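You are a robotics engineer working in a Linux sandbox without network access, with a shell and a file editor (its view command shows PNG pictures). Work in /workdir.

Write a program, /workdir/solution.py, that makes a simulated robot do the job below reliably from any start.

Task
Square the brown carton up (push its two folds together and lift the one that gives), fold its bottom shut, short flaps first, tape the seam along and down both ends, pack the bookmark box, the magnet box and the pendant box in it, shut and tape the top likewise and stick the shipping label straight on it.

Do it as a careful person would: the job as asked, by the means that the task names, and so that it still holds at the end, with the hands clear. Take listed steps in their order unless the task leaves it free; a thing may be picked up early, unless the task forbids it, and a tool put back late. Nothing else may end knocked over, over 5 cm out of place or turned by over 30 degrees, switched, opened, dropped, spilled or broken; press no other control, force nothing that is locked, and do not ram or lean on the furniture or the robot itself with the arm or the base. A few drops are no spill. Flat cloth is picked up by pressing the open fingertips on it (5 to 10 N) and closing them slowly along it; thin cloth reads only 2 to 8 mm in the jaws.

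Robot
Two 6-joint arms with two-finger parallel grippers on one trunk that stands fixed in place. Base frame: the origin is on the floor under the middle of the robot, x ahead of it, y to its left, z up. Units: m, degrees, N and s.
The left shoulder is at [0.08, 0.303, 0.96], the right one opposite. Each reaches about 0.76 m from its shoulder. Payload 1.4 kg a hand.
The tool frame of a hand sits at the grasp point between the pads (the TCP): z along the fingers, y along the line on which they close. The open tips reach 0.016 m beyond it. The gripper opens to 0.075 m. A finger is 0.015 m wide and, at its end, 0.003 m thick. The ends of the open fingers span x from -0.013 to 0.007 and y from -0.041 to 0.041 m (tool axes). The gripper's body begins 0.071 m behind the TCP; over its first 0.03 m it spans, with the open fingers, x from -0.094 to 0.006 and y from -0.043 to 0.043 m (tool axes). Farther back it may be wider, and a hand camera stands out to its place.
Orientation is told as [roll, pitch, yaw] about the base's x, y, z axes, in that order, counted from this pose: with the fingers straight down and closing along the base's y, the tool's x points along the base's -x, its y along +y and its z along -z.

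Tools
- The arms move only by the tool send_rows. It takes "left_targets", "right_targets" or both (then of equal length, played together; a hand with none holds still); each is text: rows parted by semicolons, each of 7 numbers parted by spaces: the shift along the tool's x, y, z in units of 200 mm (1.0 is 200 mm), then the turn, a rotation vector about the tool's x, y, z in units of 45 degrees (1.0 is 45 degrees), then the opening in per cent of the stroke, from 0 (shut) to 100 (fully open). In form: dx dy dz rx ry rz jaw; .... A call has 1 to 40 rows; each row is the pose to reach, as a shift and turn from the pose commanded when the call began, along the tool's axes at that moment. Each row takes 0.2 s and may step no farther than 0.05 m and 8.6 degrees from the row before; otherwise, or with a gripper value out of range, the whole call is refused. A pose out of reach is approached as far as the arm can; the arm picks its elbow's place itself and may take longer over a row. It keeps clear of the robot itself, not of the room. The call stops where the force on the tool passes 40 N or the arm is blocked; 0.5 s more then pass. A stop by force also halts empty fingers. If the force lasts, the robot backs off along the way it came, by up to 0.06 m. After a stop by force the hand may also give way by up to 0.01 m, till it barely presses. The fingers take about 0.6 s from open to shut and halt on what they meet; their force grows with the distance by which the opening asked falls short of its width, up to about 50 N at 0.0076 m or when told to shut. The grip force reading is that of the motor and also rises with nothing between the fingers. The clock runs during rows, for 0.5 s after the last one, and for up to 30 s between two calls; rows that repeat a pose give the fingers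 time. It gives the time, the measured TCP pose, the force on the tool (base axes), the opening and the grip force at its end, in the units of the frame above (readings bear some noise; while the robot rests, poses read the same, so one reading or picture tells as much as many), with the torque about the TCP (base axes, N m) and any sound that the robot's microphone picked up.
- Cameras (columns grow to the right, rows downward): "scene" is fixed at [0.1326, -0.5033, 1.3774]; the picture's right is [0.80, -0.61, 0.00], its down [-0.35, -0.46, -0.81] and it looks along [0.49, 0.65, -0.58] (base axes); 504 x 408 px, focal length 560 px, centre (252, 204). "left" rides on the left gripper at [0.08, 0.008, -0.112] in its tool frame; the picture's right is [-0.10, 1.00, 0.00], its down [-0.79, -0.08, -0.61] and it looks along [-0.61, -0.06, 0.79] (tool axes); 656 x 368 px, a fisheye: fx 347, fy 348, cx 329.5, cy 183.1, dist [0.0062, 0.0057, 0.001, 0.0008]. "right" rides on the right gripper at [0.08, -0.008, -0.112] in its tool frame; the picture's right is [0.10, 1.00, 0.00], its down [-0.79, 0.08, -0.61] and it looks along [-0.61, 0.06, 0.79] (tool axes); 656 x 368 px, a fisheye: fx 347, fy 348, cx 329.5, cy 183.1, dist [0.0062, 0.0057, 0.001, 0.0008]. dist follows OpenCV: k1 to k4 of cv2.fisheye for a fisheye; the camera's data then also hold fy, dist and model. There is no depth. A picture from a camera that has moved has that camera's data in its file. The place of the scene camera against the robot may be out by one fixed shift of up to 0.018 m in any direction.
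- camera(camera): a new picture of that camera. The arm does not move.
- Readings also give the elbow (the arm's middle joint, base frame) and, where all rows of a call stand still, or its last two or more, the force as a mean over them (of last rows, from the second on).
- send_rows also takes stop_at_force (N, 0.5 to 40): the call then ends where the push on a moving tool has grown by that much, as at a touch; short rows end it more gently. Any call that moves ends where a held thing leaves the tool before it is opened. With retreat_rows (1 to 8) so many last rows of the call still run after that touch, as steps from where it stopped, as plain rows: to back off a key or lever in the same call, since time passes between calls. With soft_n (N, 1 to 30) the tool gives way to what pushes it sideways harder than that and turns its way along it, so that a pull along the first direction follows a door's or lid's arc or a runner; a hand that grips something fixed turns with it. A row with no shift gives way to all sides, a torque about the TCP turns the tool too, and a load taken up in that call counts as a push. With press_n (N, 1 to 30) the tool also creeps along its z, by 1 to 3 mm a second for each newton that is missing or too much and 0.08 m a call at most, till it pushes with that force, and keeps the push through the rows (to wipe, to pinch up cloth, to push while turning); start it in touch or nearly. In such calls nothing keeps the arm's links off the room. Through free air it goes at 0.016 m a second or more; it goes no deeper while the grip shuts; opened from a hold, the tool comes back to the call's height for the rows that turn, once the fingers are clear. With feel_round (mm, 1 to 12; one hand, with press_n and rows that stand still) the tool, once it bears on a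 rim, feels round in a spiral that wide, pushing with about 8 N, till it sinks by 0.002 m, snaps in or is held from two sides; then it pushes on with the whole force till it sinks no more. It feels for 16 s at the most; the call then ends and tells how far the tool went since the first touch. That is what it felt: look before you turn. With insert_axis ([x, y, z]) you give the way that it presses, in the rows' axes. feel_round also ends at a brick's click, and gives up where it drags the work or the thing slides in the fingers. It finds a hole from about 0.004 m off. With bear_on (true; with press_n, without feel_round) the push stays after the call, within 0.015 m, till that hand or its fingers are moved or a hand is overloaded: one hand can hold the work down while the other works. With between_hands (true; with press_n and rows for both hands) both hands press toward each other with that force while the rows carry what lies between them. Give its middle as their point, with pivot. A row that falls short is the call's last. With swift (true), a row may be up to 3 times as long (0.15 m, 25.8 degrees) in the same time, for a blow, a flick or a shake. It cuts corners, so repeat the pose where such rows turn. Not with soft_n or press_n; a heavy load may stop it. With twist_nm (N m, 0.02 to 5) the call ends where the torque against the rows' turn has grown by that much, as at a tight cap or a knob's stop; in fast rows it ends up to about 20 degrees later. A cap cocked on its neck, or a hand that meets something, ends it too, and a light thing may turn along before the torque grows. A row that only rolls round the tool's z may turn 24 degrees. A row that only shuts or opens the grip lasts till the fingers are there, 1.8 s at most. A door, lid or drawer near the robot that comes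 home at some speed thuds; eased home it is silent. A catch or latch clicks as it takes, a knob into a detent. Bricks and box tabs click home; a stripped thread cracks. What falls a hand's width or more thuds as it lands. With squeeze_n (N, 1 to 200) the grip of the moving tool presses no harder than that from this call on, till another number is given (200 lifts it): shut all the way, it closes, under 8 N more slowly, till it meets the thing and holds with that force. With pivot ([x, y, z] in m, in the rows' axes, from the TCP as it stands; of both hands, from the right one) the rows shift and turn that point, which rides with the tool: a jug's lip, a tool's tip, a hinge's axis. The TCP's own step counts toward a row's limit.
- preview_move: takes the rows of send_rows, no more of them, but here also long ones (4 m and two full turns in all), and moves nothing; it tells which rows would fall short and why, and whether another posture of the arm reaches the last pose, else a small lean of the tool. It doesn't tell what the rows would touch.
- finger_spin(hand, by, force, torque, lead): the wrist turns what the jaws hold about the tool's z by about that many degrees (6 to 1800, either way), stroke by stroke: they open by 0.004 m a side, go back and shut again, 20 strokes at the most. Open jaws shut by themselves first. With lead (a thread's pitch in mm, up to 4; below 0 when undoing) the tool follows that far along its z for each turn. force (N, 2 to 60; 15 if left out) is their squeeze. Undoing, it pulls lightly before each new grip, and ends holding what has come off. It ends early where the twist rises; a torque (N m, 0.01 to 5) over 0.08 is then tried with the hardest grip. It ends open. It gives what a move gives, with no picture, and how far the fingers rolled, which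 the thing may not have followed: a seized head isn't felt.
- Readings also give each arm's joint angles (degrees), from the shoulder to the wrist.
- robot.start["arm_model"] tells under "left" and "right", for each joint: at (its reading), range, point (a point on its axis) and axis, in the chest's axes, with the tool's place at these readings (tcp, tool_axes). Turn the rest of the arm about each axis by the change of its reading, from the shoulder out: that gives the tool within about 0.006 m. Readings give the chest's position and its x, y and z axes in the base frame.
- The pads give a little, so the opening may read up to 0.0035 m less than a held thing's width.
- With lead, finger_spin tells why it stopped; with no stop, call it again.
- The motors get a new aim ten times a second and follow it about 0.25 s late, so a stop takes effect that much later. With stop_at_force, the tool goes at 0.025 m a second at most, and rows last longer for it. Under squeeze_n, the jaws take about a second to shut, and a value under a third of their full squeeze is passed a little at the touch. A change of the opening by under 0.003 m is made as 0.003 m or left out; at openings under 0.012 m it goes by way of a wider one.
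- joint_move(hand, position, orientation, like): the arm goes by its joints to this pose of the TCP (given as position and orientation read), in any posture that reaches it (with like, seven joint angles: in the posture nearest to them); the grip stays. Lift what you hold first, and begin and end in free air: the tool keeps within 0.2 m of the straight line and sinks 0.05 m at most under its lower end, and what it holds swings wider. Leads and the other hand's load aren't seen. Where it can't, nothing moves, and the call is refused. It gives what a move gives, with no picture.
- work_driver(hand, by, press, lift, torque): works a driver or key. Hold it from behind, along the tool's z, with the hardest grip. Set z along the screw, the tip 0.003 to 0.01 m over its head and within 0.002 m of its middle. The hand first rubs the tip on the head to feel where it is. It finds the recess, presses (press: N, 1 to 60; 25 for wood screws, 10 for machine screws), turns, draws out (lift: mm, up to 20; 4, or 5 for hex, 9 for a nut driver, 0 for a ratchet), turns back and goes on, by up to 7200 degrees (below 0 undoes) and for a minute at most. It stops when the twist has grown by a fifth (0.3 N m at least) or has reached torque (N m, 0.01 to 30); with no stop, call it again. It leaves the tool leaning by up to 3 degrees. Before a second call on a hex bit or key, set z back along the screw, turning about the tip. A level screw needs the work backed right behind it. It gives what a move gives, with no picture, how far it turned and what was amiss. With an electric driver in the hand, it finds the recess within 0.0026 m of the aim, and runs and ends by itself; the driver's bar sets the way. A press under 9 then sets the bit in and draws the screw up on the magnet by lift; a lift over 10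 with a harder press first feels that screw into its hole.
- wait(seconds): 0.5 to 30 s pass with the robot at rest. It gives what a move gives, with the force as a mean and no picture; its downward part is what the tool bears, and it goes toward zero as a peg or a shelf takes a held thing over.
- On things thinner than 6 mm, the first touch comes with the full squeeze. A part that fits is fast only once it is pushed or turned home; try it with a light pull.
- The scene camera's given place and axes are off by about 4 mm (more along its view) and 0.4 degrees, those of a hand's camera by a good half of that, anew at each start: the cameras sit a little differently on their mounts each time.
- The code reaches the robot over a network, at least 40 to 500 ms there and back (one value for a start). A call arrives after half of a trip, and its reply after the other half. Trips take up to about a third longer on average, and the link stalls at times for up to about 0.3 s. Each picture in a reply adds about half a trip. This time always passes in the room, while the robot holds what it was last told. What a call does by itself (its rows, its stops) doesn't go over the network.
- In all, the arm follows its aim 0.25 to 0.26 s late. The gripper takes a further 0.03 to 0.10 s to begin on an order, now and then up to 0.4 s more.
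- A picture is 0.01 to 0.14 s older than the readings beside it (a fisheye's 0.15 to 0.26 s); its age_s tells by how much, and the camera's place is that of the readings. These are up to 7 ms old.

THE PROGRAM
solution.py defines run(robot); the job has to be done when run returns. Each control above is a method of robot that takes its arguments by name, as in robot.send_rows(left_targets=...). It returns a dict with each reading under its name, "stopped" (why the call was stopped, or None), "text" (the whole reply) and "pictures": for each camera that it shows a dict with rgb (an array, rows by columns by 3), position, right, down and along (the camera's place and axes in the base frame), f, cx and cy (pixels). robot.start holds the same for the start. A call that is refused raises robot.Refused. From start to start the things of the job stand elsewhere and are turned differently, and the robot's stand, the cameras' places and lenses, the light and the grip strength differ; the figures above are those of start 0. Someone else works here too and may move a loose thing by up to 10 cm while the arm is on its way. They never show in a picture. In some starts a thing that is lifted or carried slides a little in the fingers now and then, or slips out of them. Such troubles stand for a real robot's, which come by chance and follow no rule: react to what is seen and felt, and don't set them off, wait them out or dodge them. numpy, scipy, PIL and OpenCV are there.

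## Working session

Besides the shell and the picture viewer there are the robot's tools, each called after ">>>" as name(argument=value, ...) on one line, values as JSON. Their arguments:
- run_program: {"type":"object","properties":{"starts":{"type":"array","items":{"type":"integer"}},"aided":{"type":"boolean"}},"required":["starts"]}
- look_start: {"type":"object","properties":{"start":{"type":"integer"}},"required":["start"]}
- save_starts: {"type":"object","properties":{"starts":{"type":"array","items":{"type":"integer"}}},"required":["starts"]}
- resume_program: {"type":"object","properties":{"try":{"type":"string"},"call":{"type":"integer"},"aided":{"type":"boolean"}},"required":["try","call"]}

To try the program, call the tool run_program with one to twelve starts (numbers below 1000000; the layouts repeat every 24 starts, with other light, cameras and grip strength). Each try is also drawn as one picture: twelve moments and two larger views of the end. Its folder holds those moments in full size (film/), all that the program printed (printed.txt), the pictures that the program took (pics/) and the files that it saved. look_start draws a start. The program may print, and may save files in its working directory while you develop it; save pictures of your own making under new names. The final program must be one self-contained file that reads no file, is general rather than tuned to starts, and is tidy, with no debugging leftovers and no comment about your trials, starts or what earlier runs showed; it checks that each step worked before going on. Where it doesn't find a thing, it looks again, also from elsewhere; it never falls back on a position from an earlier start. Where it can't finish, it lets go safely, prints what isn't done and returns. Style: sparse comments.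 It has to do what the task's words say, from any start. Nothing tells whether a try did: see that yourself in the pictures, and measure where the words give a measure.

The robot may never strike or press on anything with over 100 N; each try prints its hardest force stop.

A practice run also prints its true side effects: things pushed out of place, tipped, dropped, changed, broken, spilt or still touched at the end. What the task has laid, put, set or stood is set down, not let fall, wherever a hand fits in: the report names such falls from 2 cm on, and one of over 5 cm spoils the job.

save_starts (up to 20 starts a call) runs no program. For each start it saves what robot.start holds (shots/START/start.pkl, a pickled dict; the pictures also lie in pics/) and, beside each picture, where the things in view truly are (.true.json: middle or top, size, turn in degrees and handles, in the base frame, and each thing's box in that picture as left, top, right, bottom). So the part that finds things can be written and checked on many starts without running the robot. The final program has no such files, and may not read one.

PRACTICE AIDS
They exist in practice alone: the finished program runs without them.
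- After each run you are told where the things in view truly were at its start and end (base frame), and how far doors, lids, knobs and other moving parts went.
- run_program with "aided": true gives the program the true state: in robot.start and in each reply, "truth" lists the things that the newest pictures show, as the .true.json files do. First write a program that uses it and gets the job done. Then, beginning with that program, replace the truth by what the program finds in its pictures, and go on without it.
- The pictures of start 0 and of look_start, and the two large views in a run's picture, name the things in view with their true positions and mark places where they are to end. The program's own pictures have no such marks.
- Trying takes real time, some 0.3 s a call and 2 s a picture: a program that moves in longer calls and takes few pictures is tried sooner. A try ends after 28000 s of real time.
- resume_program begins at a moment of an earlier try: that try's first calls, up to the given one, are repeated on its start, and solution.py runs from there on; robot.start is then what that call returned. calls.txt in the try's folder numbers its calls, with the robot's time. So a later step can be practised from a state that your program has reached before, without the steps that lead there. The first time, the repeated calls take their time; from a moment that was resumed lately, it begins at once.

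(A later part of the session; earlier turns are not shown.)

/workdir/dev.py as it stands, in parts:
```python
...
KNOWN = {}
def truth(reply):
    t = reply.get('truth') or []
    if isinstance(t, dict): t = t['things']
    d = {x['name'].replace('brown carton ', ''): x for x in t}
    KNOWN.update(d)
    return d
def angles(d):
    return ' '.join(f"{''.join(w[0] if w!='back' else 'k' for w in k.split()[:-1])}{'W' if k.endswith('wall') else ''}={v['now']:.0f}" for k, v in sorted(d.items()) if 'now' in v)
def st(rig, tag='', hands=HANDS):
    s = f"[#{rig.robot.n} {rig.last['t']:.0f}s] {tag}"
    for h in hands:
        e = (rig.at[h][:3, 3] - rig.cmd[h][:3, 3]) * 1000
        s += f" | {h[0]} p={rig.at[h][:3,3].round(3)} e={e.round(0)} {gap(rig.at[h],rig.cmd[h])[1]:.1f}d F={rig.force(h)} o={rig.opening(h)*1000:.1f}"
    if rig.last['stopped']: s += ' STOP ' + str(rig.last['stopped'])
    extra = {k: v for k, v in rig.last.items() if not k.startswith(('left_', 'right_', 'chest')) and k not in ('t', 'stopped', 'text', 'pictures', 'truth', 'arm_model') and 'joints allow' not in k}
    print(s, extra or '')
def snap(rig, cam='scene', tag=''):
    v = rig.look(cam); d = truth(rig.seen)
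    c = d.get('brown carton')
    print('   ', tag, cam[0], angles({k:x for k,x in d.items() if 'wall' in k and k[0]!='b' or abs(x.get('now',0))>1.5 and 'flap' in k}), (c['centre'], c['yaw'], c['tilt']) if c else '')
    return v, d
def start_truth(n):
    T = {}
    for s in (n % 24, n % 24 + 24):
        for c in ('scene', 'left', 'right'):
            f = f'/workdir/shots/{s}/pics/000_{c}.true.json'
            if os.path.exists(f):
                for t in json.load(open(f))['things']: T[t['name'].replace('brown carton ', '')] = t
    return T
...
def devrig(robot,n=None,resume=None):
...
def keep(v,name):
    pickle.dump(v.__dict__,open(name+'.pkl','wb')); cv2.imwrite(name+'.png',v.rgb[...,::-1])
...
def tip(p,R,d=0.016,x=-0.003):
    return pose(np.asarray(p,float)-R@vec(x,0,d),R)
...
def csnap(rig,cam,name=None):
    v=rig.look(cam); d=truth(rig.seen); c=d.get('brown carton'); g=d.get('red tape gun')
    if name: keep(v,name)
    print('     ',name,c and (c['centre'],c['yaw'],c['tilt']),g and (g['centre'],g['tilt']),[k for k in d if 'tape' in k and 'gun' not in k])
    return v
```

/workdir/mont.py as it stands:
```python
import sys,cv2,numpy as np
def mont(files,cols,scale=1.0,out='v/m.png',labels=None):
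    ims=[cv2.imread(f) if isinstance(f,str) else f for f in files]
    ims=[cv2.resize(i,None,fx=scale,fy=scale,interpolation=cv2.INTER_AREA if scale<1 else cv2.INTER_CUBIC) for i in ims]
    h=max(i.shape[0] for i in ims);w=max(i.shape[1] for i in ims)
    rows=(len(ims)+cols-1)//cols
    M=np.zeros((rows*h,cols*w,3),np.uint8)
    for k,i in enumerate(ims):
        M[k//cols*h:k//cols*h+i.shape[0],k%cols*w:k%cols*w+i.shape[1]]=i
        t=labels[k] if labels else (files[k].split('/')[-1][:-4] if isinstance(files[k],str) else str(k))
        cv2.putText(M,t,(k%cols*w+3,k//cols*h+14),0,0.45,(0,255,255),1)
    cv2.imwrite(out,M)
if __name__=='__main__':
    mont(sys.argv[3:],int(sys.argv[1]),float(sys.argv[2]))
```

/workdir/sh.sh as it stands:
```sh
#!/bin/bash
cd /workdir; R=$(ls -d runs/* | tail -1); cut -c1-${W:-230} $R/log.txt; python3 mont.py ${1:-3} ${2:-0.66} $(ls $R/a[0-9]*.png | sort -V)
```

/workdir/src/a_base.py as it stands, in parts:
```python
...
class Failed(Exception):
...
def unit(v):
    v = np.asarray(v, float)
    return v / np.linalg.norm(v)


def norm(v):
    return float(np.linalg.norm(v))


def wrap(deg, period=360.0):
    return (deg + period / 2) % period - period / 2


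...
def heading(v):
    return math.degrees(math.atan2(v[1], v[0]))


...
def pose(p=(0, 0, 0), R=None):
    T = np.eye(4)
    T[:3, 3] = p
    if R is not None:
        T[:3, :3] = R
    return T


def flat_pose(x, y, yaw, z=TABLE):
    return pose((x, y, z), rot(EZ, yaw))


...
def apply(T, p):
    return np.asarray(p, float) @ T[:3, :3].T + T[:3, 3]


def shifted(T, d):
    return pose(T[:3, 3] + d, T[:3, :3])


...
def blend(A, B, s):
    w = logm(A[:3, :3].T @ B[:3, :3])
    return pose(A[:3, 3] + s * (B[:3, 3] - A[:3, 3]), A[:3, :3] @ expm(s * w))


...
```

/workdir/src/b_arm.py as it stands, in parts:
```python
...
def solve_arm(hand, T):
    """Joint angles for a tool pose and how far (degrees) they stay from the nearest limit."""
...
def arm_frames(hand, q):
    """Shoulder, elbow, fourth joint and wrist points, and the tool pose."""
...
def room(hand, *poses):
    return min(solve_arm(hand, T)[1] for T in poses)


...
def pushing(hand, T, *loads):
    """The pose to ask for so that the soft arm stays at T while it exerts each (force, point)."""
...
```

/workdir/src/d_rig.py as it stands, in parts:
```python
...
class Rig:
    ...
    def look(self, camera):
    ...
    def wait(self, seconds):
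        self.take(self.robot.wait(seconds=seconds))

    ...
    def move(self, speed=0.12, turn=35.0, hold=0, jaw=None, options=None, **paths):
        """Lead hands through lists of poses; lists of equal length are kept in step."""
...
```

View /workdir/v/m.png

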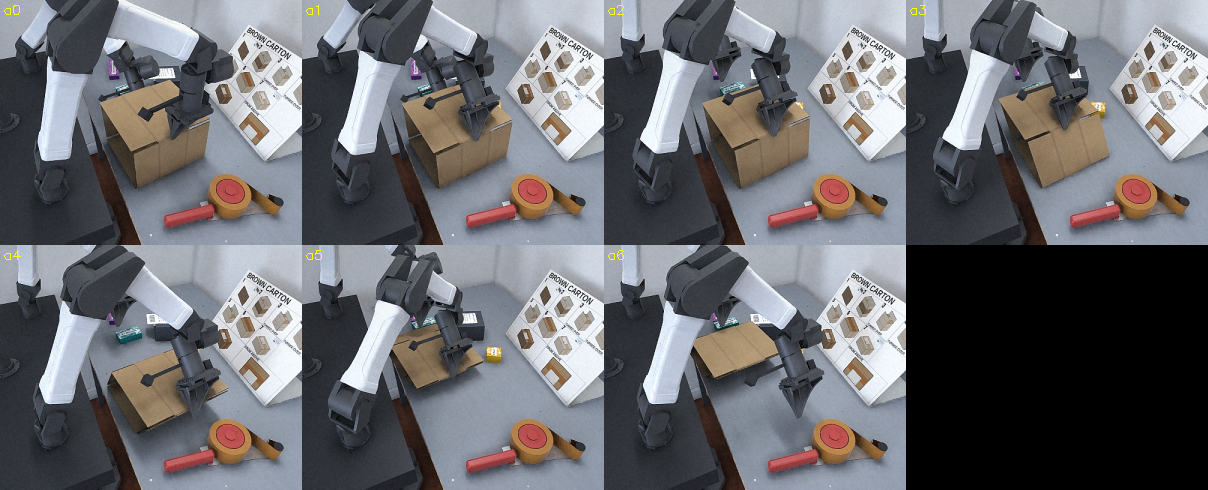

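```bash
cd /workdir && cat > solution.py <<'EOF'
import sys; sys.path.insert(0,'/workdir')
from dev import *
def run(robot):
    rig=devrig(robot,1,resume=('018_start1',30))
    C=flat_pose(0.359,-0.075,-83); u,v=C[:3,0],C[:3,1]
    RR=lambda t:aim(-EZ*cos(t)-u*sin(t),-v)
    def corner(th,F,t=-45,lift=0):
        p=apply(C,(0.2115+0.15*cos(th)+0.003,0,0.004+0.15*sin(th)+0.003+lift))
        dirn=unit(-EZ*cos(max(0,115-th))-u*sin(max(0,115-th)))
        return pushing('right',tip(p,RR(t),0.003),(dirn*F,p))
    top=170
    rig.move(right=[corner(t,5) for t in range(130,top+1,10)],speed=0.05,hold=2); st(rig,f'over {top}',['right']); snap(rig,'left'); csnap(rig,'scene','a0')
    for a,b in ((170,130),(130,110),(110,100),(100,90),(90,80),(80,70),(70,60)):
        rig.move(right=[corner(t,2 if t>80 else 0,lift=0.004) for t in range(a,b-1,-10)],speed=0.05,hold=2); st(rig,f'back {b}',['right']); snap(rig,'left')
    csnap(rig,'scene','a1')
    rig.wait(10); snap(rig,'left')
    rig.wait(30); snap(rig,'left')
EOF
```

```text
(no output)
```

>>> resume_program(try="018_start1", call=30, aided=true)

```text
start 1: the program ran to its end; ended at 92 s after 22 calls; force stops 2, the hardest at 49 N; side effects: order back is still touched; picture: runs/019_start1/film.png
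truly, at the start (base frame, m): brown carton middle [0.359, -0.075, 0.742], turned -83.0 degrees; bookmark box middle [0.398, 0.344, 0.751], turned 74.0 degrees; brown carton inside top [0.315, -0.081, 0.818], turned -83.0 degrees; magnet box middle [0.403, 0.149, 0.755], turned -177.0 degrees; pendant box middle [0.579, -0.071, 0.757], turned 59.0 degrees; shipping label middle [0.54, 0.128, 0.815], turned -110.0 degrees; brown carton left bottom flap middle [0.27, -0.051, 0.748], turned to 0.0 degrees (shut 90.0, open 0.0); brown carton left wall middle [0.354, -0.04, 0.748], turned to 2.0 degrees (shut 90.0, open 0.0); brown carton front bottom flap middle [0.271, -0.087, 0.742], turned to 0.0 degrees (shut 90.0, open 0.0); brown carton back wall middle [0.378, -0.224, 0.751], turned to 178.0 degrees (shut 90.0, open 0.0); brown carton back bottom flap middle [0.29, -0.235, 0.751], turned to 0.0 degrees (shut 90.0, open 0.0); brown carton left top flap middle [0.439, -0.03, 0.748], turned to 0.0 degrees (shut 90.0, open 0.0); brown carton front top flap middle [0.447, -0.064, 0.742], turned to 0.0 degrees (shut 90.0, open 0.0); brown carton right bottom flap middle [0.298, -0.27, 0.744], turned to -0.0 degrees (shut 90.0, open 0.0); brown carton right wall middle [0.383, -0.259, 0.744], turned to 2.0 degrees (shut 90.0, open 0.0); brown carton back top flap middle [0.466, -0.212, 0.751], turned to 0.0 degrees (shut 90.0, open 0.0)
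truly, at the end (base frame, m): brown carton middle [0.37, -0.173, 0.742], turned -85.0 degrees; bookmark box middle [0.398, 0.344, 0.751], turned 74.0 degrees; magnet box middle [0.403, 0.149, 0.755], turned -177.0 degrees; pendant box middle [0.579, -0.071, 0.757], turned 59.0 degrees; shipping label middle [0.54, 0.128, 0.815], turned -110.0 degrees; brown carton right wall middle [0.381, -0.31, 0.813], turned to 69.7 degrees (shut 90.0, open 0.0); brown carton right bottom flap middle [0.297, -0.317, 0.813], turned to -0.0 degrees (shut 90.0, open 0.0); brown carton right top flap middle [0.466, -0.303, 0.813], turned to -0.0 degrees (shut 90.0, open 0.0); brown carton back wall middle [0.374, -0.225, 0.886], turned to 110.3 degrees (shut 90.0, open 0.0); brown carton back bottom flap middle [0.286, -0.232, 0.886], turned to 0.0 degrees (shut 90.0, open 0.0); red tape gun middle [0.442, -0.443, 0.769], turned -9.0 degrees; brown carton back top flap middle [0.463, -0.217, 0.885], turned to 1.4 degrees (shut 90.0, open 0.0); brown carton left wall middle [0.363, -0.088, 0.815], turned to 69.7 degrees (shut 90.0, open 0.0); brown carton left bottom flap middle [0.278, -0.095, 0.815], turned to -0.0 degrees (shut 90.0, open 0.0); brown carton left top flap middle [0.447, -0.08, 0.815], turned to -1.4 degrees (shut 90.0, open 0.0); brown carton front bottom flap middle [0.281, -0.18, 0.742], turned to 0.0 degrees (shut 90.0, open 0.0)
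truly, parts that move: brown carton left bottom flap turns from 90 (shut) to 0 (open) degrees: 0 at the start, 0 to 0 on the way, -0 at the end; brown carton left wall turns from 90 (shut) to 0 (open) degrees: 2 at the start, 2 to 135 on the way, 69.7 at the end; brown carton front bottom flap turns from 90 (shut) to 0 (open) degrees: 0 at the start, 0 to 0 on the way, 0 at the end; brown carton back wall turns from 90 (shut) to 0 (open) degrees: 178 at the start, 45 to 178 on the way, 110.3 at the end; brown carton back bottom flap turns from 90 (shut) to 0 (open) degrees: 0 at the start, 0 to 0 on the way, 0 at the end; brown carton left top flap turns from 90 (shut) to 0 (open) degrees: 0 at the start, -1.4 to 2.3 on the way, -1.4 at the end; brown carton front top flap turns from 90 (shut) to 0 (open) degrees: 0 at the start, 0 to 1.1 on the way, 1.1 at the end; brown carton right bottom flap turns from 90 (shut) to 0 (open) degrees: -0 at the start, -0 to -0 on the way, -0 at the end
```

```bash
cd /workdir && W=170 ./sh.sh 4 0.6 | grep -v '^      a'
```

```text
[#31 35s] over 170 | r p=[ 0.377 -0.184  0.859] e=[0. 0. 0.] 0.0d F=[-0.5 -2.8  7.5] o=0.0 STOP stopped in row 14 (right hand): the force on the tool passed its limit at 
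     l kt=5 lW=135 rW=135 ([0.381, -0.176, 0.742], -81.0, 0)
[#34 38s] back 130 | r p=[ 0.384 -0.182  0.859] e=[0. 0. 0.] 0.0d F=[-0.6 -2.6  8. ] o=0.0 STOP stopped in row 9 (right hand): the force on the tool passed its limit at 4
     l kt=4 lW=135 rW=135 ([0.385, -0.173, 0.742], -80.0, 1)
[#36 41s] back 110 | r p=[ 0.366 -0.23   0.879] e=[-11.   2. -11.] 3.7d F=[0.4 1.4 0.8] o=0.0 {'stops so far': '2, the hardest at 49 N'}
     l lW=118 rW=118 ([0.37, -0.176, 0.742], -86.0, 0)
[#38 43s] back 100 | r p=[ 0.368 -0.254  0.885] e=[-12.   3. -12.] 3.5d F=[1.7 1.5 0.5] o=0.0 {'stops so far': '2, the hardest at 49 N'}
     l lW=110 rW=110 ([0.37, -0.176, 0.742], -86.0, 0)
[#40 44s] back 90 | r p=[ 0.372 -0.281  0.885] e=[-11.   1. -14.] 3.6d F=[ 2.5  1.1 -0.1] o=0.0 {'stops so far': '2, the hardest at 49 N'}
     l lW=103 rW=103 ([0.37, -0.176, 0.742], -86.0, 0)
[#42 46s] back 80 | r p=[ 0.374 -0.31   0.886] e=[-11.   2. -14.] 3.4d F=[-1.9 -0.1 -0.3] o=0.0 {'stops so far': '2, the hardest at 49 N'}
     l lW=93 rW=93 ([0.37, -0.176, 0.742], -86.0, 0)
[#44 48s] back 70 | r p=[ 0.376 -0.339  0.886] e=[-12.  -2.  -8.] 3.0d F=[ 0.8 -0.1  5.1] o=0.0 {'stops so far': '2, the hardest at 49 N'}
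     l lW=82 rW=82 ([0.37, -0.176, 0.742], -86.0, 0)
[#46 50s] back 60 | r p=[ 0.379 -0.366  0.879] e=[-12.  -6.  -4.] 3.5d F=[ 0.1 -1.4  6.6] o=0.0 {'stops so far': '2, the hardest at 49 N'}
     l lW=71 rW=71 ([0.37, -0.176, 0.742], -86.0, 0)
     l lW=70 rW=70 ([0.37, -0.175, 0.742], -85.0, 0)
     l lW=70 rW=70 ([0.37, -0.173, 0.742], -85.0, 0)
```

```bash
cd /workdir && cat > solution.py <<'EOF'
import sys; sys.path.insert(0,'/workdir')
from dev import *
def run(robot):
    rig=devrig(robot,1,resume=('018_start1',30))
    C=flat_pose(0.359,-0.075,-83); u,v=C[:3,0],C[:3,1]
    RR=lambda t:aim(-EZ*cos(t)-u*sin(t),-v)
    rig.move(left=shifted(rig.cmd['left'],(-0.02,0.12,0.05)))
    def corner(th,F,t=-35,lift=0):
        p=apply(C,(0.2115+0.15*cos(th)+0.003,0,0.004+0.15*sin(th)+0.003+lift))
        dirn=unit(-EZ*cos(max(0,115-th))-u*sin(max(0,115-th)))
        return pushing('right',tip(p,RR(t),0.003),(dirn*F,p))
    for top in (140,155,170):
        rig.move(right=[corner(t,5) for t in range(top-10,top+1,5)],speed=0.05,hold=2); st(rig,f'over {top}',['right']); snap(rig,'left')
    csnap(rig,'scene','a0')
    for a,b in ((170,130),(130,110),(110,100)):
        rig.move(right=[corner(t,3) for t in range(a,b-1,-10)],speed=0.05,hold=2); st(rig,f'back {b}',['right']); snap(rig,'left')
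    rig.move(right=shifted(corner(90,0),(0,-0.01,0.04)),speed=0.05); snap(rig,'left')
    csnap(rig,'scene','a1')
    rig.wait(10); snap(rig,'left')
    rig.wait(30); snap(rig,'left')
EOF
```

```text
(no output)
```

>>> resume_program(try="018_start1", call=30, aided=true)

```text
start 1: the program ran to its end; ended at 92 s after 21 calls; force stops 2, the hardest at 45 N; side effects: none; picture: runs/020_start1/film.png
truly, at the start (base frame, m): brown carton middle [0.359, -0.075, 0.742], turned -83.0 degrees; bookmark box middle [0.398, 0.344, 0.751], turned 74.0 degrees; brown carton inside top [0.315, -0.081, 0.818], turned -83.0 degrees; magnet box middle [0.403, 0.149, 0.755], turned -177.0 degrees; pendant box middle [0.579, -0.071, 0.757], turned 59.0 degrees; shipping label middle [0.54, 0.128, 0.815], turned -110.0 degrees; brown carton left bottom flap middle [0.27, -0.051, 0.748], turned to 0.0 degrees (shut 90.0, open 0.0); brown carton left wall middle [0.354, -0.04, 0.748], turned to 2.0 degrees (shut 90.0, open 0.0); brown carton front bottom flap middle [0.271, -0.087, 0.742], turned to 0.0 degrees (shut 90.0, open 0.0); brown carton back wall middle [0.378, -0.224, 0.751], turned to 178.0 degrees (shut 90.0, open 0.0); brown carton back bottom flap middle [0.29, -0.235, 0.751], turned to 0.0 degrees (shut 90.0, open 0.0); brown carton left top flap middle [0.439, -0.03, 0.748], turned to 0.0 degrees (shut 90.0, open 0.0); brown carton front top flap middle [0.447, -0.064, 0.742], turned to 0.0 degrees (shut 90.0, open 0.0); brown carton right bottom flap middle [0.298, -0.27, 0.744], turned to -0.0 degrees (shut 90.0, open 0.0); brown carton right wall middle [0.383, -0.259, 0.744], turned to 2.0 degrees (shut 90.0, open 0.0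); brown carton back top flap middle [0.466, -0.212, 0.751], turned to 0.0 degrees (shut 90.0, open 0.0)
truly, at the end (base frame, m): brown carton middle [0.375, -0.179, 0.742], turned -85.0 degrees; bookmark box middle [0.398, 0.344, 0.751], turned 74.0 degrees; magnet box middle [0.403, 0.149, 0.755], turned -177.0 degrees; pendant box middle [0.579, -0.071, 0.757], turned 59.0 degrees; shipping label middle [0.54, 0.128, 0.815], turned -110.0 degrees; brown carton right wall middle [0.385, -0.287, 0.819], turned to 92.0 degrees (shut 90.0, open 0.0); brown carton back wall middle [0.375, -0.173, 0.895], turned to 88.0 degrees (shut 90.0, open 0.0); brown carton right bottom flap middle [0.301, -0.295, 0.819], turned to -0.0 degrees (shut 90.0, open 0.0); brown carton right top flap middle [0.47, -0.279, 0.819], turned to -0.0 degrees (shut 90.0, open 0.0); brown carton back bottom flap middle [0.286, -0.181, 0.895], turned to 0.0 degrees (shut 90.0, open 0.0); brown carton back top flap middle [0.463, -0.165, 0.894], turned to 1.5 degrees (shut 90.0, open 0.0); brown carton front bottom flap middle [0.287, -0.187, 0.742], turned to 0.0 degrees (shut 90.0, open 0.0); red tape gun middle [0.442, -0.443, 0.769], turned -9.0 degrees; brown carton left wall middle [0.364, -0.064, 0.819], turned to 92.0 degrees (shut 90.0, open 0.0); brown carton left bottom flap middle [0.28, -0.072, 0.819], turned to -0.0 degrees (shut 90.0, open 0.0); brown carton left top flap middle [0.449, -0.057, 0.819], turned to 0.7 degrees (shut 90.0, open 0.0)
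truly, parts that move: brown carton left bottom flap turns from 90 (shut) to 0 (open) degrees: 0 at the start, 0 to 0 on the way, -0 at the end; brown carton left wall turns from 90 (shut) to 0 (open) degrees: 2 at the start, 2 to 135 on the way, 92 at the end; brown carton front bottom flap turns from 90 (shut) to 0 (open) degrees: 0 at the start, 0 to 0 on the way, 0 at the end; brown carton back wall turns from 90 (shut) to 0 (open) degrees: 178 at the start, 45 to 178 on the way, 88 at the end; brown carton back bottom flap turns from 90 (shut) to 0 (open) degrees: 0 at the start, 0 to 0 on the way, 0 at the end; brown carton left top flap turns from 90 (shut) to 0 (open) degrees: 0 at the start, 0 to 1.3 on the way, 0.7 at the end; brown carton front top flap turns from 90 (shut) to 0 (open) degrees: 0 at the start, 0 to 1.7 on the way, 1.3 at the end; brown carton right bottom flap turns from 90 (shut) to 0 (open) degrees: -0 at the start, -0 to -0 on the way, -0 at the end
```

```bash
cd /workdir && W=170 ./sh.sh 4 0.6 | grep -v '^      a'
```

```text
[#32 36s] over 140 | r p=[ 0.37  -0.181  0.854] e=[ -1. -16.  16.] 5.9d F=[ 0.  -0.8 12. ] o=0.0 
     l lW=135 rW=135 ([0.374, -0.174, 0.742], -83.0, 0)
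[#34 38s] over 155 | r p=[ 0.368 -0.184  0.852] e=[ -0. -39.  46.] 15.9d F=[ 4.7  3.8 29.8] o=0.0 
     l lW=135 rW=135 ([0.374, -0.174, 0.742], -83.0, 0)
[#36 39s] over 170 | r p=[ 0.368 -0.192  0.858] e=[0. 0. 0.] 0.0d F=[0.  0.8 3.2] o=0.0 STOP stopped in row 4 (right hand): the force on the tool passed its limit at 45 N
     l lW=135 rW=135 ([0.373, -0.178, 0.742], -84.0, 0)
[#39 42s] back 130 | r p=[ 0.365 -0.198  0.864] e=[0. 0. 0.] 0.0d F=[ 0.5 -1.9  7.3] o=0.0 STOP stopped in row 10 (right hand): the force on the tool passed its limit at 
     l ft=2 lW=135 rW=135 ([0.371, -0.183, 0.743], -84.0, 2)
[#41 46s] back 110 | r p=[ 0.373 -0.226  0.868] e=[ -4.   6. -18.] 4.3d F=[1.9 0.6 0. ] o=0.0 {'stops so far': '2, the hardest at 45 N'}
     l lW=122 rW=122 ([0.375, -0.179, 0.742], -85.0, 0)
[#43 47s] back 100 | r p=[ 0.376 -0.249  0.874] e=[ -4.   7. -19.] 4.5d F=[1.8 0.3 0. ] o=0.0 {'stops so far': '2, the hardest at 45 N'}
     l lW=114 rW=114 ([0.375, -0.179, 0.742], -85.0, 0)
     l lW=92 rW=92 ([0.375, -0.179, 0.742], -85.0, 0)
     l lW=92 rW=92 ([0.375, -0.179, 0.742], -85.0, 0)
     l lW=92 rW=92 ([0.375, -0.179, 0.742], -85.0, 0)
```

```bash
cd /workdir
cat > t5.py <<'EOF'
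from dev import *
def clamp(h,c,yaw,gam,dl,side):
    u=vec(cos(yaw),sin(yaw),0); v=np.cross(EZ,u); n=u if h=='left' else -u
    d=-EZ*cos(dl)+v*sin(dl); z=n*cos(gam)+d*sin(gam)
    return tip(c-n*0.1135,aim(z,n*side),x=0.007 if side<0 else -0.013)
if __name__=='__main__':
  for side,gam in ((1,50),(1,40),(1,30),(-1,28),(-1,20)):
    for yaw in (-90,-75,-60):
      out=[]
      for xc in (0.36,0.42,0.48):
       for yc in (-0.15,-0.05):
        ok=[dl for dl in range(-60,181,10) if min(room(h,clamp(h,vec(xc,yc,z),yaw,gam,dl,side)) for h in HANDS for z in (0.86,0.90))>6]
        out.append(f"{xc},{yc}:{(min(ok),max(ok),len(ok)) if ok else '-'}")
      print(side,gam,yaw,' '.join(out))
EOF
python3 t5.py
```

```text
1 50 -90 0.36,-0.15:(60, 60, 1) 0.36,-0.05:(-30, 60, 7) 0.42,-0.15:(60, 70, 2) 0.42,-0.05:(-20, 60, 9) 0.48,-0.15:(50, 80, 4) 0.48,-0.05:(-10, 70, 9)
1 50 -75 0.36,-0.15:- 0.36,-0.05:- 0.42,-0.15:(70, 70, 1) 0.42,-0.05:- 0.48,-0.15:(70, 70, 1) 0.48,-0.05:(60, 70, 2)
1 50 -60 0.36,-0.15:- 0.36,-0.05:- 0.42,-0.15:- 0.42,-0.05:- 0.48,-0.15:(80, 80, 1) 0.48,-0.05:-
1 40 -90 0.36,-0.15:(60, 60, 1) 0.36,-0.05:(-30, 60, 10) 0.42,-0.15:(50, 70, 3) 0.42,-0.05:(-20, 60, 9) 0.48,-0.15:(50, 80, 4) 0.48,-0.05:(-10, 70, 9)
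1 40 -75 0.36,-0.15:- 0.36,-0.05:- 0.42,-0.15:- 0.42,-0.05:- 0.48,-0.15:(70, 70, 1) 0.48,-0.05:(60, 60, 1)
1 40 -60 0.36,-0.15:- 0.36,-0.05:- 0.42,-0.15:- 0.42,-0.05:- 0.48,-0.15:- 0.48,-0.05:-
1 30 -90 0.36,-0.15:(60, 60, 1) 0.36,-0.05:(-30, 60, 7) 0.42,-0.15:(50, 70, 3) 0.42,-0.05:(-20, 70, 10) 0.48,-0.15:(50, 80, 4) 0.48,-0.05:(-10, 80, 10)
1 30 -75 0.36,-0.15:- 0.36,-0.05:- 0.42,-0.15:- 0.42,-0.05:- 0.48,-0.15:(70, 70, 1) 0.48,-0.05:(60, 60, 1)
1 30 -60 0.36,-0.15:- 0.36,-0.05:- 0.42,-0.15:- 0.42,-0.05:- 0.48,-0.15:- 0.48,-0.05:-
-1 28 -90 0.36,-0.15:- 0.36,-0.05:(-20, 50, 8) 0.42,-0.15:- 0.42,-0.05:(-20, 60, 9) 0.48,-0.15:- 0.48,-0.05:(-10, 70, 9)
-1 28 -75 0.36,-0.15:- 0.36,-0.05:- 0.42,-0.15:- 0.42,-0.05:- 0.48,-0.15:- 0.48,-0.05:-
-1 28 -60 0.36,-0.15:- 0.36,-0.05:- 0.42,-0.15:- 0.42,-0.05:- 0.48,-0.15:- 0.48,-0.05:-
-1 20 -90 0.36,-0.15:- 0.36,-0.05:(-20, 50, 8) 0.42,-0.15:- 0.42,-0.05:(-20, 60, 9) 0.48,-0.15:- 0.48,-0.05:(-10, 70, 9)
-1 20 -75 0.36,-0.15:- 0.36,-0.05:- 0.42,-0.15:- 0.42,-0.05:- 0.48,-0.15:- 0.48,-0.05:-
-1 20 -60 0.36,-0.15:- 0.36,-0.05:- 0.42,-0.15:- 0.42,-0.05:- 0.48,-0.15:- 0.48,-0.05:-
```

```bash
cd /workdir && cat > t5b.py <<'EOF'
from t5 import *
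def spans(ok):
    out=[];
    for d in ok:
        if out and d-out[-1][1]==10: out[-1][1]=d
        else: out.append([d,d])
    return max(out,key=lambda s:s[1]-s[0]) if out else '-'
for h in HANDS:
  for side,gam in ((1,50),(1,35),(1,20),(-1,28),(-1,15)):
    for yaw in (-90,-105):
      out=[]
      for xc in (0.38,0.46):
       for yc in (-0.2,-0.1,0):
        ok=[dl for dl in range(-90,181,10) if room(h,clamp(h,vec(xc,yc,0.87),yaw,gam,dl,side))>5]
        out.append(f"{str(spans(ok)):11s}")
      print(h[0],f'{side:2d}',gam,f'{yaw:4d}',' '.join(out))
EOF
python3 t5b.py
```

```text
l  1 50  -90 [60, 70]    [50, 60]    [-30, 60]   [60, 80]    [30, 70]    [-20, 70]  
l  1 50 -105 [20, 80]    [-20, 70]   [-20, 70]   [0, 90]     [0, 80]     [0, 80]    
l  1 35  -90 [60, 70]    [40, 60]    [-40, 60]   [50, 80]    [30, 70]    [-30, 70]  
l  1 35 -105 [20, 80]    [-30, 80]   [-20, 80]   [0, 90]     [-10, 90]   [0, 80]    
l  1 20  -90 [60, 70]    [50, 60]    [-50, 70]   [60, 90]    [40, 80]    [-30, 80]  
l  1 20 -105 [40, 90]    [-30, 80]   [-10, 70]   [20, 110]   [-10, 90]   [10, 70]   
l -1 28  -90 [-70, 70]   [-60, 60]   [-40, 60]   [-40, 80]   [-40, 70]   [-20, 70]  
l -1 28 -105 [-20, 70]   [-20, 70]   [-10, 70]   [0, 90]     [0, 80]     [0, 80]    
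l -1 15  -90 [-90, 60]   [-60, 50]   [-40, 60]   [-90, 80]   [-60, 70]   [-30, 70]  
l -1 15 -105 [-50, 80]   [-30, 70]   -           [-10, 90]   [-10, 80]   -          
r  1 50  -90 [-10, 80]   [-20, 70]   [-30, 60]   [0, 80]     [-10, 70]   [-20, 70]  
r  1 50 -105 [-30, 60]   [-40, 40]   [-50, -50]  [-20, 70]   [-30, 60]   [50, 60]   
r  1 35  -90 [0, 70]     [-20, 70]   [-40, 60]   [10, 80]    [-10, 80]   [-30, 70]  
r  1 35 -105 [-30, 80]   [-50, 50]   [-70, -70]  [-20, 80]   [-40, 70]   [40, 60]   
r  1 20  -90 -           [-20, 60]   [-50, 70]   -           [0, 70]     [-30, 80]  
r  1 20 -105 [-20, 70]   [-60, 60]   -           [-10, 70]   [-50, 70]   [50, 60]   
r -1 28  -90 -           [-20, 20]   [-40, 60]   -           [-10, 70]   [-20, 70]  
r -1 28 -105 -           [-40, 40]   [-70, 40]   [-10, 70]   [-30, 60]   [-60, 60]  
r -1 15  -90 -           -           [-40, 60]   -           -           [-30, 70]  
r -1 15 -105 [80, 80]    [-40, 50]   [-60, 30]   -           [-40, 60]   [-60, 50]  
```

```bash
cd /workdir && cat > src/e_space.py <<'EOF'
# ---------------------------------------------------------------- clearance

class Block:
    """An obstacle: a box with its pose and half sizes."""

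    def __init__(self, T, half):
        self.T, self.half = T, np.asarray(half, float)

    def distance(self, points):
        d = np.abs((points - self.T[:3, 3]) @ self.T[:3, :3]) - self.half
        return np.linalg.norm(np.maximum(d, 0), axis=-1) + np.minimum(d.max(-1), 0)


def chain(a, b, n):
    return np.linspace(np.asarray(a, float), np.asarray(b, float), n)


def hand_balls(jaw):
    """Balls (x, y, z, radius) in tool axes that cover the hand behind its fingertips."""
    parts = [chain((-0.044, 0, -0.1, 0.03), (-0.044, 0, -0.17, 0.036), 4),
             chain((0, 0, -0.135, 0.008), (0.08, 0, -0.112, 0.018), 4)]
    for s in (-1, 1):
        inner, outer = s * (jaw / 2 + 0.003), s * (jaw / 2 + 0.017)
        parts += [chain((0.004, inner, -0.005, 0.005), (0.003, outer, -0.058, 0.006), 4),
                  chain((-0.028, inner, -0.005, 0.004), (-0.048, inner, -0.027, 0.004), 2),
                  chain((-0.074, inner, -0.039, 0.004), (-0.102, inner, -0.05, 0.004), 2),
                  chain((-0.025, outer, -0.058, 0.006), (-0.1, outer, -0.058, 0.006), 4),
                  chain((-0.002, s * 0.037, -0.077, 0.009), (-0.088, s * 0.037, -0.077, 0.009), 5)]
    return np.vstack(parts)


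def placed(T, balls):
    return np.column_stack([apply(T, balls[:, :3]), balls[:, 3]])


def arm_balls(hand, T, jaw):
    _, elbow, fourth, wrist, _ = arm_frames(hand, solve_arm(hand, T)[0])
    return np.vstack([placed(T, hand_balls(jaw)), chain((*wrist, 0.04), (*fourth, 0.048), 3),
                      chain((*fourth, 0.04), (*elbow, 0.055), 6)])


def clearance(balls, blocks):
    gaps = [balls[:, 2] - TABLE] + [b.distance(balls[:, :3]) for b in blocks]
    return float((np.min(gaps, 0) - balls[:, 3]).min())


def apart(a, b):
    d = np.linalg.norm(a[:, None, :3] - b[None, :, :3], axis=-1)
    return float((d - a[:, None, 3] - b[None, :, 3]).min())
EOF
cat >> dev.py <<'EOF'
def kframe(d):
    l,r=vec(*d['left wall']['centre']),vec(*d['right wall']['centre'])
    u=unit(r-l); v=-unit(d['left wall']['axis']); v=unit(v-u*(u@v))
    return pose((l+r)/2,np.c_[u,v,np.cross(u,v)])
def blocks():
    B=[]
    for k,t in KNOWN.items():
        if k.endswith('box') or k in('label feeder','red tape gun'): B.append(Block(flat_pose(*t['centre'][:2],t['yaw'],t['centre'][2]),np.array(t['size'])/2))
    return B+[Block(pose((-0.1,0,0.45)),(0.25,0.6,0.45))]
def ksnap(rig,name=None,cams=('scene','left','right')):
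    d={}
    for c in cams:
        v=rig.look(c); d.update(truth(rig.seen))
        if name and c==cams[0]: keep(v,name)
        if 'left wall' in d and 'right wall' in d: break
    K=kframe(d) if 'left wall' in d and 'right wall' in d else None
    print('    K',None if K is None else (K[:3,3].round(3),'u',K[:3,0].round(2),'v',K[:3,1].round(2)),angles({k:x for k,x in d.items() if k=='left wall' or abs(x.get('now',0))>2 and 'flap' in k}))
    return K
def clamp(h,gam,dl,side,at=(0,0),gap=0):
    n=EX if h=='left' else -EX
    z=n*cos(gam)+vec(0,sin(dl),-cos(dl))*sin(gam)
    return tip(vec(0,*at)-n*(0.1135+gap),aim(z,n*side),x=0.007 if side<0 else -0.013)
def plan_clamp(h,path,at,jaw=0.06):
    B=blocks(); best=(-1e9,)
    for side,gam in ((1,48),(1,40),(1,30),(1,20),(-1,26),(-1,18)):
        for dl in range(-180,180,5):
            H=clamp(h,gam,dl,side,at); m=99
            for K in path:
                m=min(m,room(h,K@H))
                if m<best[0]: break
            else:
                m=min(m,min(clearance(arm_balls(h,K@H,jaw),B) for K in path)*1000)
                if m>best[0]: best=(m,gam,dl,side)
    return best
def roll_path(K0,c1,yaw1,ang,top=0.90,n=7):
    # ang about u (right-handed); ends level at c1
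    y0=heading(K0[:3,0]); P=[]
    for s in np.linspace(0,1,n):
        R=rot(EZ,wrap(yaw1-y0)*s)@K0[:3,:3]@rot(EX,ang*s); c=K0[:3,3]*(1-s)+np.asarray(c1)*s
        low=abs(R[2,1])*0.1262+abs(R[2,2])*0.0785
        P.append(pose((c[0],c[1],TABLE+low+0.015),R))
    return [K0]+P+[shifted(P[-1],-EZ*0.015)]
EOF
python3 - <<'EOF'
import sys; sys.path.insert(0,'/workdir')
from dev import *
KNOWN.update(start_truth(1)); KNOWN['red tape gun']=dict(centre=[0.442,-0.443,0.769],size=[0.307,0.125,0.058],yaw=-9)
K0=flat_pose(0.375,-0.179,-85,0.8185)
for c1,y1 in (((0.38,-0.1,0),-105),((0.38,-0.1,0),-100),((0.38,-0.05,0),-97),((0.36,-0.15,0),-110),((0.4,-0.15,0),-105)):
    P=roll_path(K0,c1,y1,-90); t=time.time()
    print(c1,y1,[plan_clamp(h,P,(0,0.025)) for h in HANDS],P[-1][:3,1],time.time()-t)
EOF
```

```text
(0.38, -0.1, 0) -105 [(1.1000648379126972, 48, 70, 1), (1.4250772552857633, 48, 50, 1)] [ 0. -0. -1.] 0.5684335231781006
(0.38, -0.1, 0) -100 [(8.034941262349491, 18, 50, -1), (-0.015324881618255404, 48, 50, 1)] [ 0. -0. -1.] 0.5814299583435059
(0.38, -0.05, 0) -97 [(6.703488649006315, 26, 60, -1), (1.4250772552857633, 48, 50, 1)] [ 0. -0. -1.] 0.5588288307189941
(0.36, -0.15, 0) -110 [(0.12174723059325743, 40, 70, 1), (1.7782874674934988, 48, 45, 1)] [ 0. -0. -1.] 0.618638277053833
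(0.4, -0.15, 0) -105 [(-0.06447090253486465, 40, 70, 1), (-0.848006122958737, 48, 55, 1)] [ 0. -0. -1.] 0.4414069652557373
```

```bash
cd /workdir && python3 - <<'EOF'
import sys; sys.path.insert(0,'/workdir')
from dev import *
KNOWN.update(start_truth(1)); KNOWN['red tape gun']=dict(centre=[0.442,-0.443,0.769],size=[0.307,0.125,0.058],yaw=-9)
for c0,y0,c1,y1 in (((0.375,-0.12),-100,(0.375,-0.12),-100),((0.375,-0.07),-97,(0.375,-0.07),-97),((0.40,-0.1),-100,(0.36,-0.1),-100),((0.40,-0.15),-108,(0.36,-0.15),-108),((0.42,-0.2),-115,(0.36,-0.18),-115),((0.46,-0.1),-100,(0.38,-0.1),-100)):
    K0=flat_pose(*c0,y0,0.8185)
    P=roll_path(K0,(*c1,0),y1,-90)
    for h in HANDS:
        b=plan_clamp(h,P,(0,0.025)); H=clamp(h,*b[1:],(0,0.025))
        print(c0,y0,c1,h[0],np.round(b,1),solve_arm(h,P[0]@H)[0].round(),solve_arm(h,P[-2]@H)[0].round(),[round(room(h,K@H)) for K in P],round(min(clearance(arm_balls(h,K@H,0.06),blocks()) for K in P),3))
EOF
```

```text
(0.375, -0.12) -100 (0.375, -0.12) l [14. 26. 60. -1.] [ 31.  35. 147. -74.  45. -76.] [ 22.  56.  58.  69.  22. -61.] [14, 18, 36, 36, 31, 27, 24, 19, 20] 0.051
(0.375, -0.12) -100 (0.375, -0.12) r [ 9.2 40.  60.   1. ] [-22.  30. 165. -65.  30.  78.] [-17.  40.  98.  78.  44.  82.] [10, 9, 20, 33, 37, 33, 20, 10, 12] 0.01
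(0.375, -0.07) -97 (0.375, -0.07) l [13. 18. 55. -1.] [ 19.  34. 150. -72.  29. -76.] [ 14.  51.  73.  68.  15. -66.] [16, 20, 24, 22, 20, 17, 15, 13, 13] 0.039
(0.375, -0.07) -97 (0.375, -0.07) r [15.3 30.  60.   1. ] [-12.  37. 159. -71.  26.  84.] [-10.  41. 103.  71.  32.  84.] [16, 15, 23, 26, 27, 28, 29, 17, 20] 0.03
(0.4, -0.1) -100 (0.36, -0.1) l [19. 26. 60. -1.] [ 25.  35. 144. -69.  40. -78.] [ 21.  51.  67.  69.  22. -65.] [19, 23, 36, 33, 30, 26, 23, 19, 20] 0.044
(0.4, -0.1) -100 (0.36, -0.1) r [16.1 30.  60.   1. ] [-17.  36. 155. -63.  24.  81.] [-17.  38. 109.  72.  34.  79.] [20, 20, 23, 25, 27, 29, 25, 16, 19] 0.029
(0.4, -0.15) -108 (0.36, -0.15) l [15.1 40.  75.   1. ] [ 26.  51. 125. -73.  47.  93.] [ 25.  57.  61.  68.  39. 102.] [15, 17, 23, 20, 18, 17, 16, 16, 16] 0.017
(0.4, -0.15) -108 (0.36, -0.15) r [ 4.8 18.  60.  -1. ] [ -25.   24.  168.  -55.   12. -107.] [ -24.   34.  107.   83.   22. -105.] [7, 7, 6, 5, 6, 7, 10, 5, 8] 0.012
(0.42, -0.2) -115 (0.36, -0.18) l [13.8 18.  85.  -1. ] [ 29.  62. 107. -74.  22. -89.] [ 29.  61.  50.  61.  18. -77.] [14, 15, 20, 20, 19, 18, 17, 16, 16] 0.022
(0.42, -0.2) -115 (0.36, -0.18) r [ 4.6 26.  55.  -1. ] [-29.  16. 170. -56.  23. -96.] [-28.  32. 107.  82.  28. -96.] [5, 5, 18, 20, 20, 20, 14, 6, 9] 0.015
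(0.46, -0.1) -100 (0.38, -0.1) l [ 8.5 26.  75.  -1. ] [ 21.  48. 132. -79.  37. -85.] [ 21.  43.  78.  51.  25. -65.] [9, 11, 35, 33, 31, 29, 26, 23, 23] 0.009
(0.46, -0.1) -100 (0.38, -0.1) r [19.3 30.  65.   1. ] [-14.  42. 143. -67.  27.  86.] [-16.  39. 106.  69.  33.  80.] [21, 25, 25, 26, 27, 28, 29, 19, 22] 0.033
```

```bash
cd /workdir && cat >> src/e_space.py <<'EOF'


def other(hand):
    return HANDS[hand == "left"]


def joint_line(hand, qa, qb, step=4.0):
    n = max(1, math.ceil(np.abs(qb - qa).max() / step))
    return [arm_frames(hand, qa + (qb - qa) * i / n)[-1] for i in range(1, n + 1)]


def free_way(rig, hand, goal, blocks, load=None, jaw=None, margin=0.02):
    """Poses from the hand's place to the goal that keep clear of the blocks and the other arm."""
    jaw = rig.jaw[hand] if jaw is None else jaw
    partner = arm_balls(other(hand), rig.cmd[other(hand)], rig.jaw[other(hand)])

    def gap_at(T):
        balls = np.vstack([arm_balls(hand, T, jaw), placed(T, tip_balls(jaw) if load is None else load)])
        return min(clearance(balls, blocks), apart(balls, partner) - 0.01)

    start = rig.cmd[hand]
    ends = [(T[:3, 3], gap_at(T) - 0.002) for T in (start, goal)]

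    def slack(way, floor):
        worst = 1.0
        for T in way:
            need = min([margin] + [g + 0.3 * norm(T[:3, 3] - p) for p, g in ends])
            worst = min(worst, gap_at(T) - need, room(hand, T) * 0.01 + 0.002)
            if worst < floor:
                break
        return worst

    qa, qb = solve_arm(hand, start)[0], solve_arm(hand, goal)[0]
    lifts = [vec(0, -a, b, 0, 0, 0) for a, b in ((10, 0), (20, 0), (25, 15), (35, 0), (45, 20))]
    plans = [[]] + [via for d in lifts for via in ([(qa + qb) / 2 + d], [qa + d], [qb + d], [qa + d, qb + d])]
    dice = np.random.default_rng(0)
    for _ in range(150):
        plans.append([q + lifts[dice.integers(4)] + dice.normal(0, 18, 6) for q in (qa, qb)])
    best = (-1.0, None)
    for via in plans:
        stops = [qa] + [np.clip(q, LOW + 4, HIGH - 4) for q in via] + [qb]
        way = [T for a, b in zip(stops, stops[1:]) for T in joint_line(hand, a, b)]
        score = slack(way, best[0])
        if score > best[0]:
            best = (score, way)
        if score >= 0:
            break
    if best[0] < -0.6 * margin:
        raise Failed(f"no free way for the {hand} hand")
    return best[1][:-1] + [goal]


def tip_balls(jaw):
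    return np.array([(-0.003, s * (jaw / 2 + 0.002), 0.008, 0.008) for s in (-1, 1)])
EOF
cat >> dev.py <<'EOF'
def kblock(K,half=(0.1135,0.1262,0.0785)): return Block(K,half)
def go(rig,h,T,extra=(),jaw=None,load=None):
    r=rig.move(**{h:free_way(rig,h,T,blocks()+list(extra),load,jaw)},speed=0.2,turn=40,jaw=jaw)
    if r: print('STOP in go',h,r); raise Failed(r)
def carry(rig,P,at=(0,0),F=7,jaw=0.06,name=None):
    K0=P[0]; H={}
    for h in HANDS:
        b=plan_clamp(h,P,at,jaw); print('   clamp',h,np.round(b,1)); H[h]=b[1:]
        if b[0]<2: raise Failed('no clamp')
    ps=lambda h,K,g=0:K@clamp(h,*H[h],at,g)
    for h in HANDS: go(rig,h,ps(h,K0,0.025),[kblock(K0)],jaw)
    def pr(h,K,F):
        n=K[:3,0]*(1 if h=='left' else -1); T=ps(h,K); return pushing(h,T,(n*F+EZ*0.4,apply(T,(0,0,0.016))))
    rig.move(**{h:[ps(h,K0,0.002),pr(h,K0,F)] for h in HANDS},speed=0.04,hold=2); st(rig,'clamped'); ksnap(rig,name and name+'0')
    m=len(P)//2+1
    for i,part in enumerate((P[1:m],P[m:])):
        rig.move(**{h:[pr(h,K,F) for K in part] for h in HANDS},speed=0.08,turn=25,hold=1); st(rig,'carried'); ksnap(rig,name and name+str(i+1))
    rig.move(**{h:[ps(h,P[-1],0.002),ps(h,P[-1],0.025)] for h in HANDS},speed=0.04)
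    return ksnap(rig,name and name+'3')
EOF
cat > solution.py <<'EOF'
import sys; sys.path.insert(0,'/workdir')
from dev import *
def run(robot):
    rig=devrig(robot,1,resume=('018_start1',30))
    KNOWN.update({k:v for k,v in start_truth(1).items() if 'feeder' in k})
    C=flat_pose(0.359,-0.075,-83); u,v=C[:3,0],C[:3,1]
    RR=lambda t:aim(-EZ*cos(t)-u*sin(t),-v)
    def corner(th,F,t=-40,lift=0):
        p=apply(C,(0.2115+0.15*cos(th)+0.003,0,0.004+0.15*sin(th)+0.003+lift))
        dirn=unit(-EZ*cos(max(0,115-th))-u*sin(max(0,115-th)))
        return pushing('right',tip(p,RR(t),0.003),(dirn*F,p))
    rig.move(right=[corner(t,6) for t in (125,130,134)],speed=0.05,hold=2); st(rig,f'over',['right']); snap(rig,'left')
    rig.move(right=[corner(t,3) for t in (125,115,105)]+[shifted(corner(95,0),(0,-0.01,0.04))],speed=0.05)
    K=ksnap(rig)
    K1=flat_pose(0.40,-0.1,-100,K[2,3])
    K=carry(rig,[K,shifted(K,EZ*0.012),shifted(blend(K,K1,0.5),EZ*0.012),shifted(K1,EZ*0.012),K1],at=(0,0.025),name='a0')
    K=carry(rig,roll_path(K,(0.37,-0.1,0),-100,-90),at=(0,0.015),name='a1')
EOF
```

```text
(no output)
```

>>> resume_program(try="018_start1", call=30, aided=true)

```text
start 1: the program ran to its end; ended at 77 s after 24 calls; force stops 0; side effects: order back top is still touched; order right top is still touched; picture: runs/021_start1/film.png
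truly, at the start (base frame, m): brown carton middle [0.359, -0.075, 0.742], turned -83.0 degrees; bookmark box middle [0.398, 0.344, 0.751], turned 74.0 degrees; brown carton inside top [0.315, -0.081, 0.818], turned -83.0 degrees; magnet box middle [0.403, 0.149, 0.755], turned -177.0 degrees; pendant box middle [0.579, -0.071, 0.757], turned 59.0 degrees; shipping label middle [0.54, 0.128, 0.815], turned -110.0 degrees; brown carton left bottom flap middle [0.27, -0.051, 0.748], turned to 0.0 degrees (shut 90.0, open 0.0); brown carton left wall middle [0.354, -0.04, 0.748], turned to 2.0 degrees (shut 90.0, open 0.0); brown carton front bottom flap middle [0.271, -0.087, 0.742], turned to 0.0 degrees (shut 90.0, open 0.0); brown carton back wall middle [0.378, -0.224, 0.751], turned to 178.0 degrees (shut 90.0, open 0.0); brown carton back bottom flap middle [0.29, -0.235, 0.751], turned to 0.0 degrees (shut 90.0, open 0.0); brown carton left top flap middle [0.439, -0.03, 0.748], turned to 0.0 degrees (shut 90.0, open 0.0); brown carton front top flap middle [0.447, -0.064, 0.742], turned to 0.0 degrees (shut 90.0, open 0.0); brown carton right bottom flap middle [0.298, -0.27, 0.744], turned to -0.0 degrees (shut 90.0, open 0.0); brown carton right wall middle [0.383, -0.259, 0.744], turned to 2.0 degrees (shut 90.0, open 0.0); brown carton back top flap middle [0.466, -0.212, 0.751], turned to 0.0 degrees (shut 90.0, open 0.0)
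truly, at the end (base frame, m): brown carton middle [0.345, -0.096, 0.745], turned -104.0 degrees; bookmark box middle [0.398, 0.344, 0.751], turned 74.0 degrees; brown carton inside top [0.307, -0.087, 0.825], turned -104.0 degrees; magnet box middle [0.403, 0.149, 0.755], turned -177.0 degrees; pendant box middle [0.579, -0.071, 0.757], turned 59.0 degrees; shipping label middle [0.54, 0.128, 0.815], turned -110.0 degrees; brown carton left wall middle [0.37, -0.013, 0.818], turned to 70.5 degrees (shut 90.0, open 0.0); brown carton back top flap middle [0.428, -0.168, 0.878], turned to 8.7 degrees (shut 90.0, open 0.0); brown carton left top flap middle [0.452, -0.034, 0.812], turned to 1.2 degrees (shut 90.0, open 0.0); brown carton back wall middle [0.342, -0.147, 0.89], turned to 109.5 degrees (shut 90.0, open 0.0); brown carton right top flap middle [0.399, -0.251, 0.811], turned to -0.9 degrees (shut 90.0, open 0.0); brown carton right wall middle [0.317, -0.23, 0.817], turned to 70.5 degrees (shut 90.0, open 0.0); brown carton left bottom flap middle [0.288, 0.007, 0.824], turned to -0.0 degrees (shut 90.0, open 0.0); brown carton back bottom flap middle [0.256, -0.126, 0.896], turned to 0.1 degrees (shut 90.0, open 0.0); brown carton right bottom flap middle [0.234, -0.21, 0.823], turned to -0.0 degrees (shut 90.0, open 0.0); label feeder middle [0.564, 0.119, 0.777], turned -110.0 degrees
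truly, parts that move: brown carton left bottom flap turns from 90 (shut) to 0 (open) degrees: 0 at the start, 0 to 0 on the way, -0 at the end; brown carton left wall turns from 90 (shut) to 0 (open) degrees: 2 at the start, 2 to 135 on the way, 70.5 at the end; brown carton front bottom flap turns from 90 (shut) to 0 (open) degrees: 0 at the start, 0 to 0.9 on the way, 0.9 at the end; brown carton back wall turns from 90 (shut) to 0 (open) degrees: 178 at the start, 45 to 178 on the way, 109.5 at the end; brown carton back bottom flap turns from 90 (shut) to 0 (open) degrees: 0 at the start, 0 to 0.1 on the way, 0.1 at the end; brown carton left top flap turns from 90 (shut) to 0 (open) degrees: 0 at the start, 0 to 1.3 on the way, 1.2 at the end; brown carton front top flap turns from 90 (shut) to 0 (open) degrees: 0 at the start, 0 to 0 on the way, 0 at the end; brown carton right bottom flap turns from 90 (shut) to 0 (open) degrees: -0 at the start, -0 to -0 on the way, -0 at the end
```

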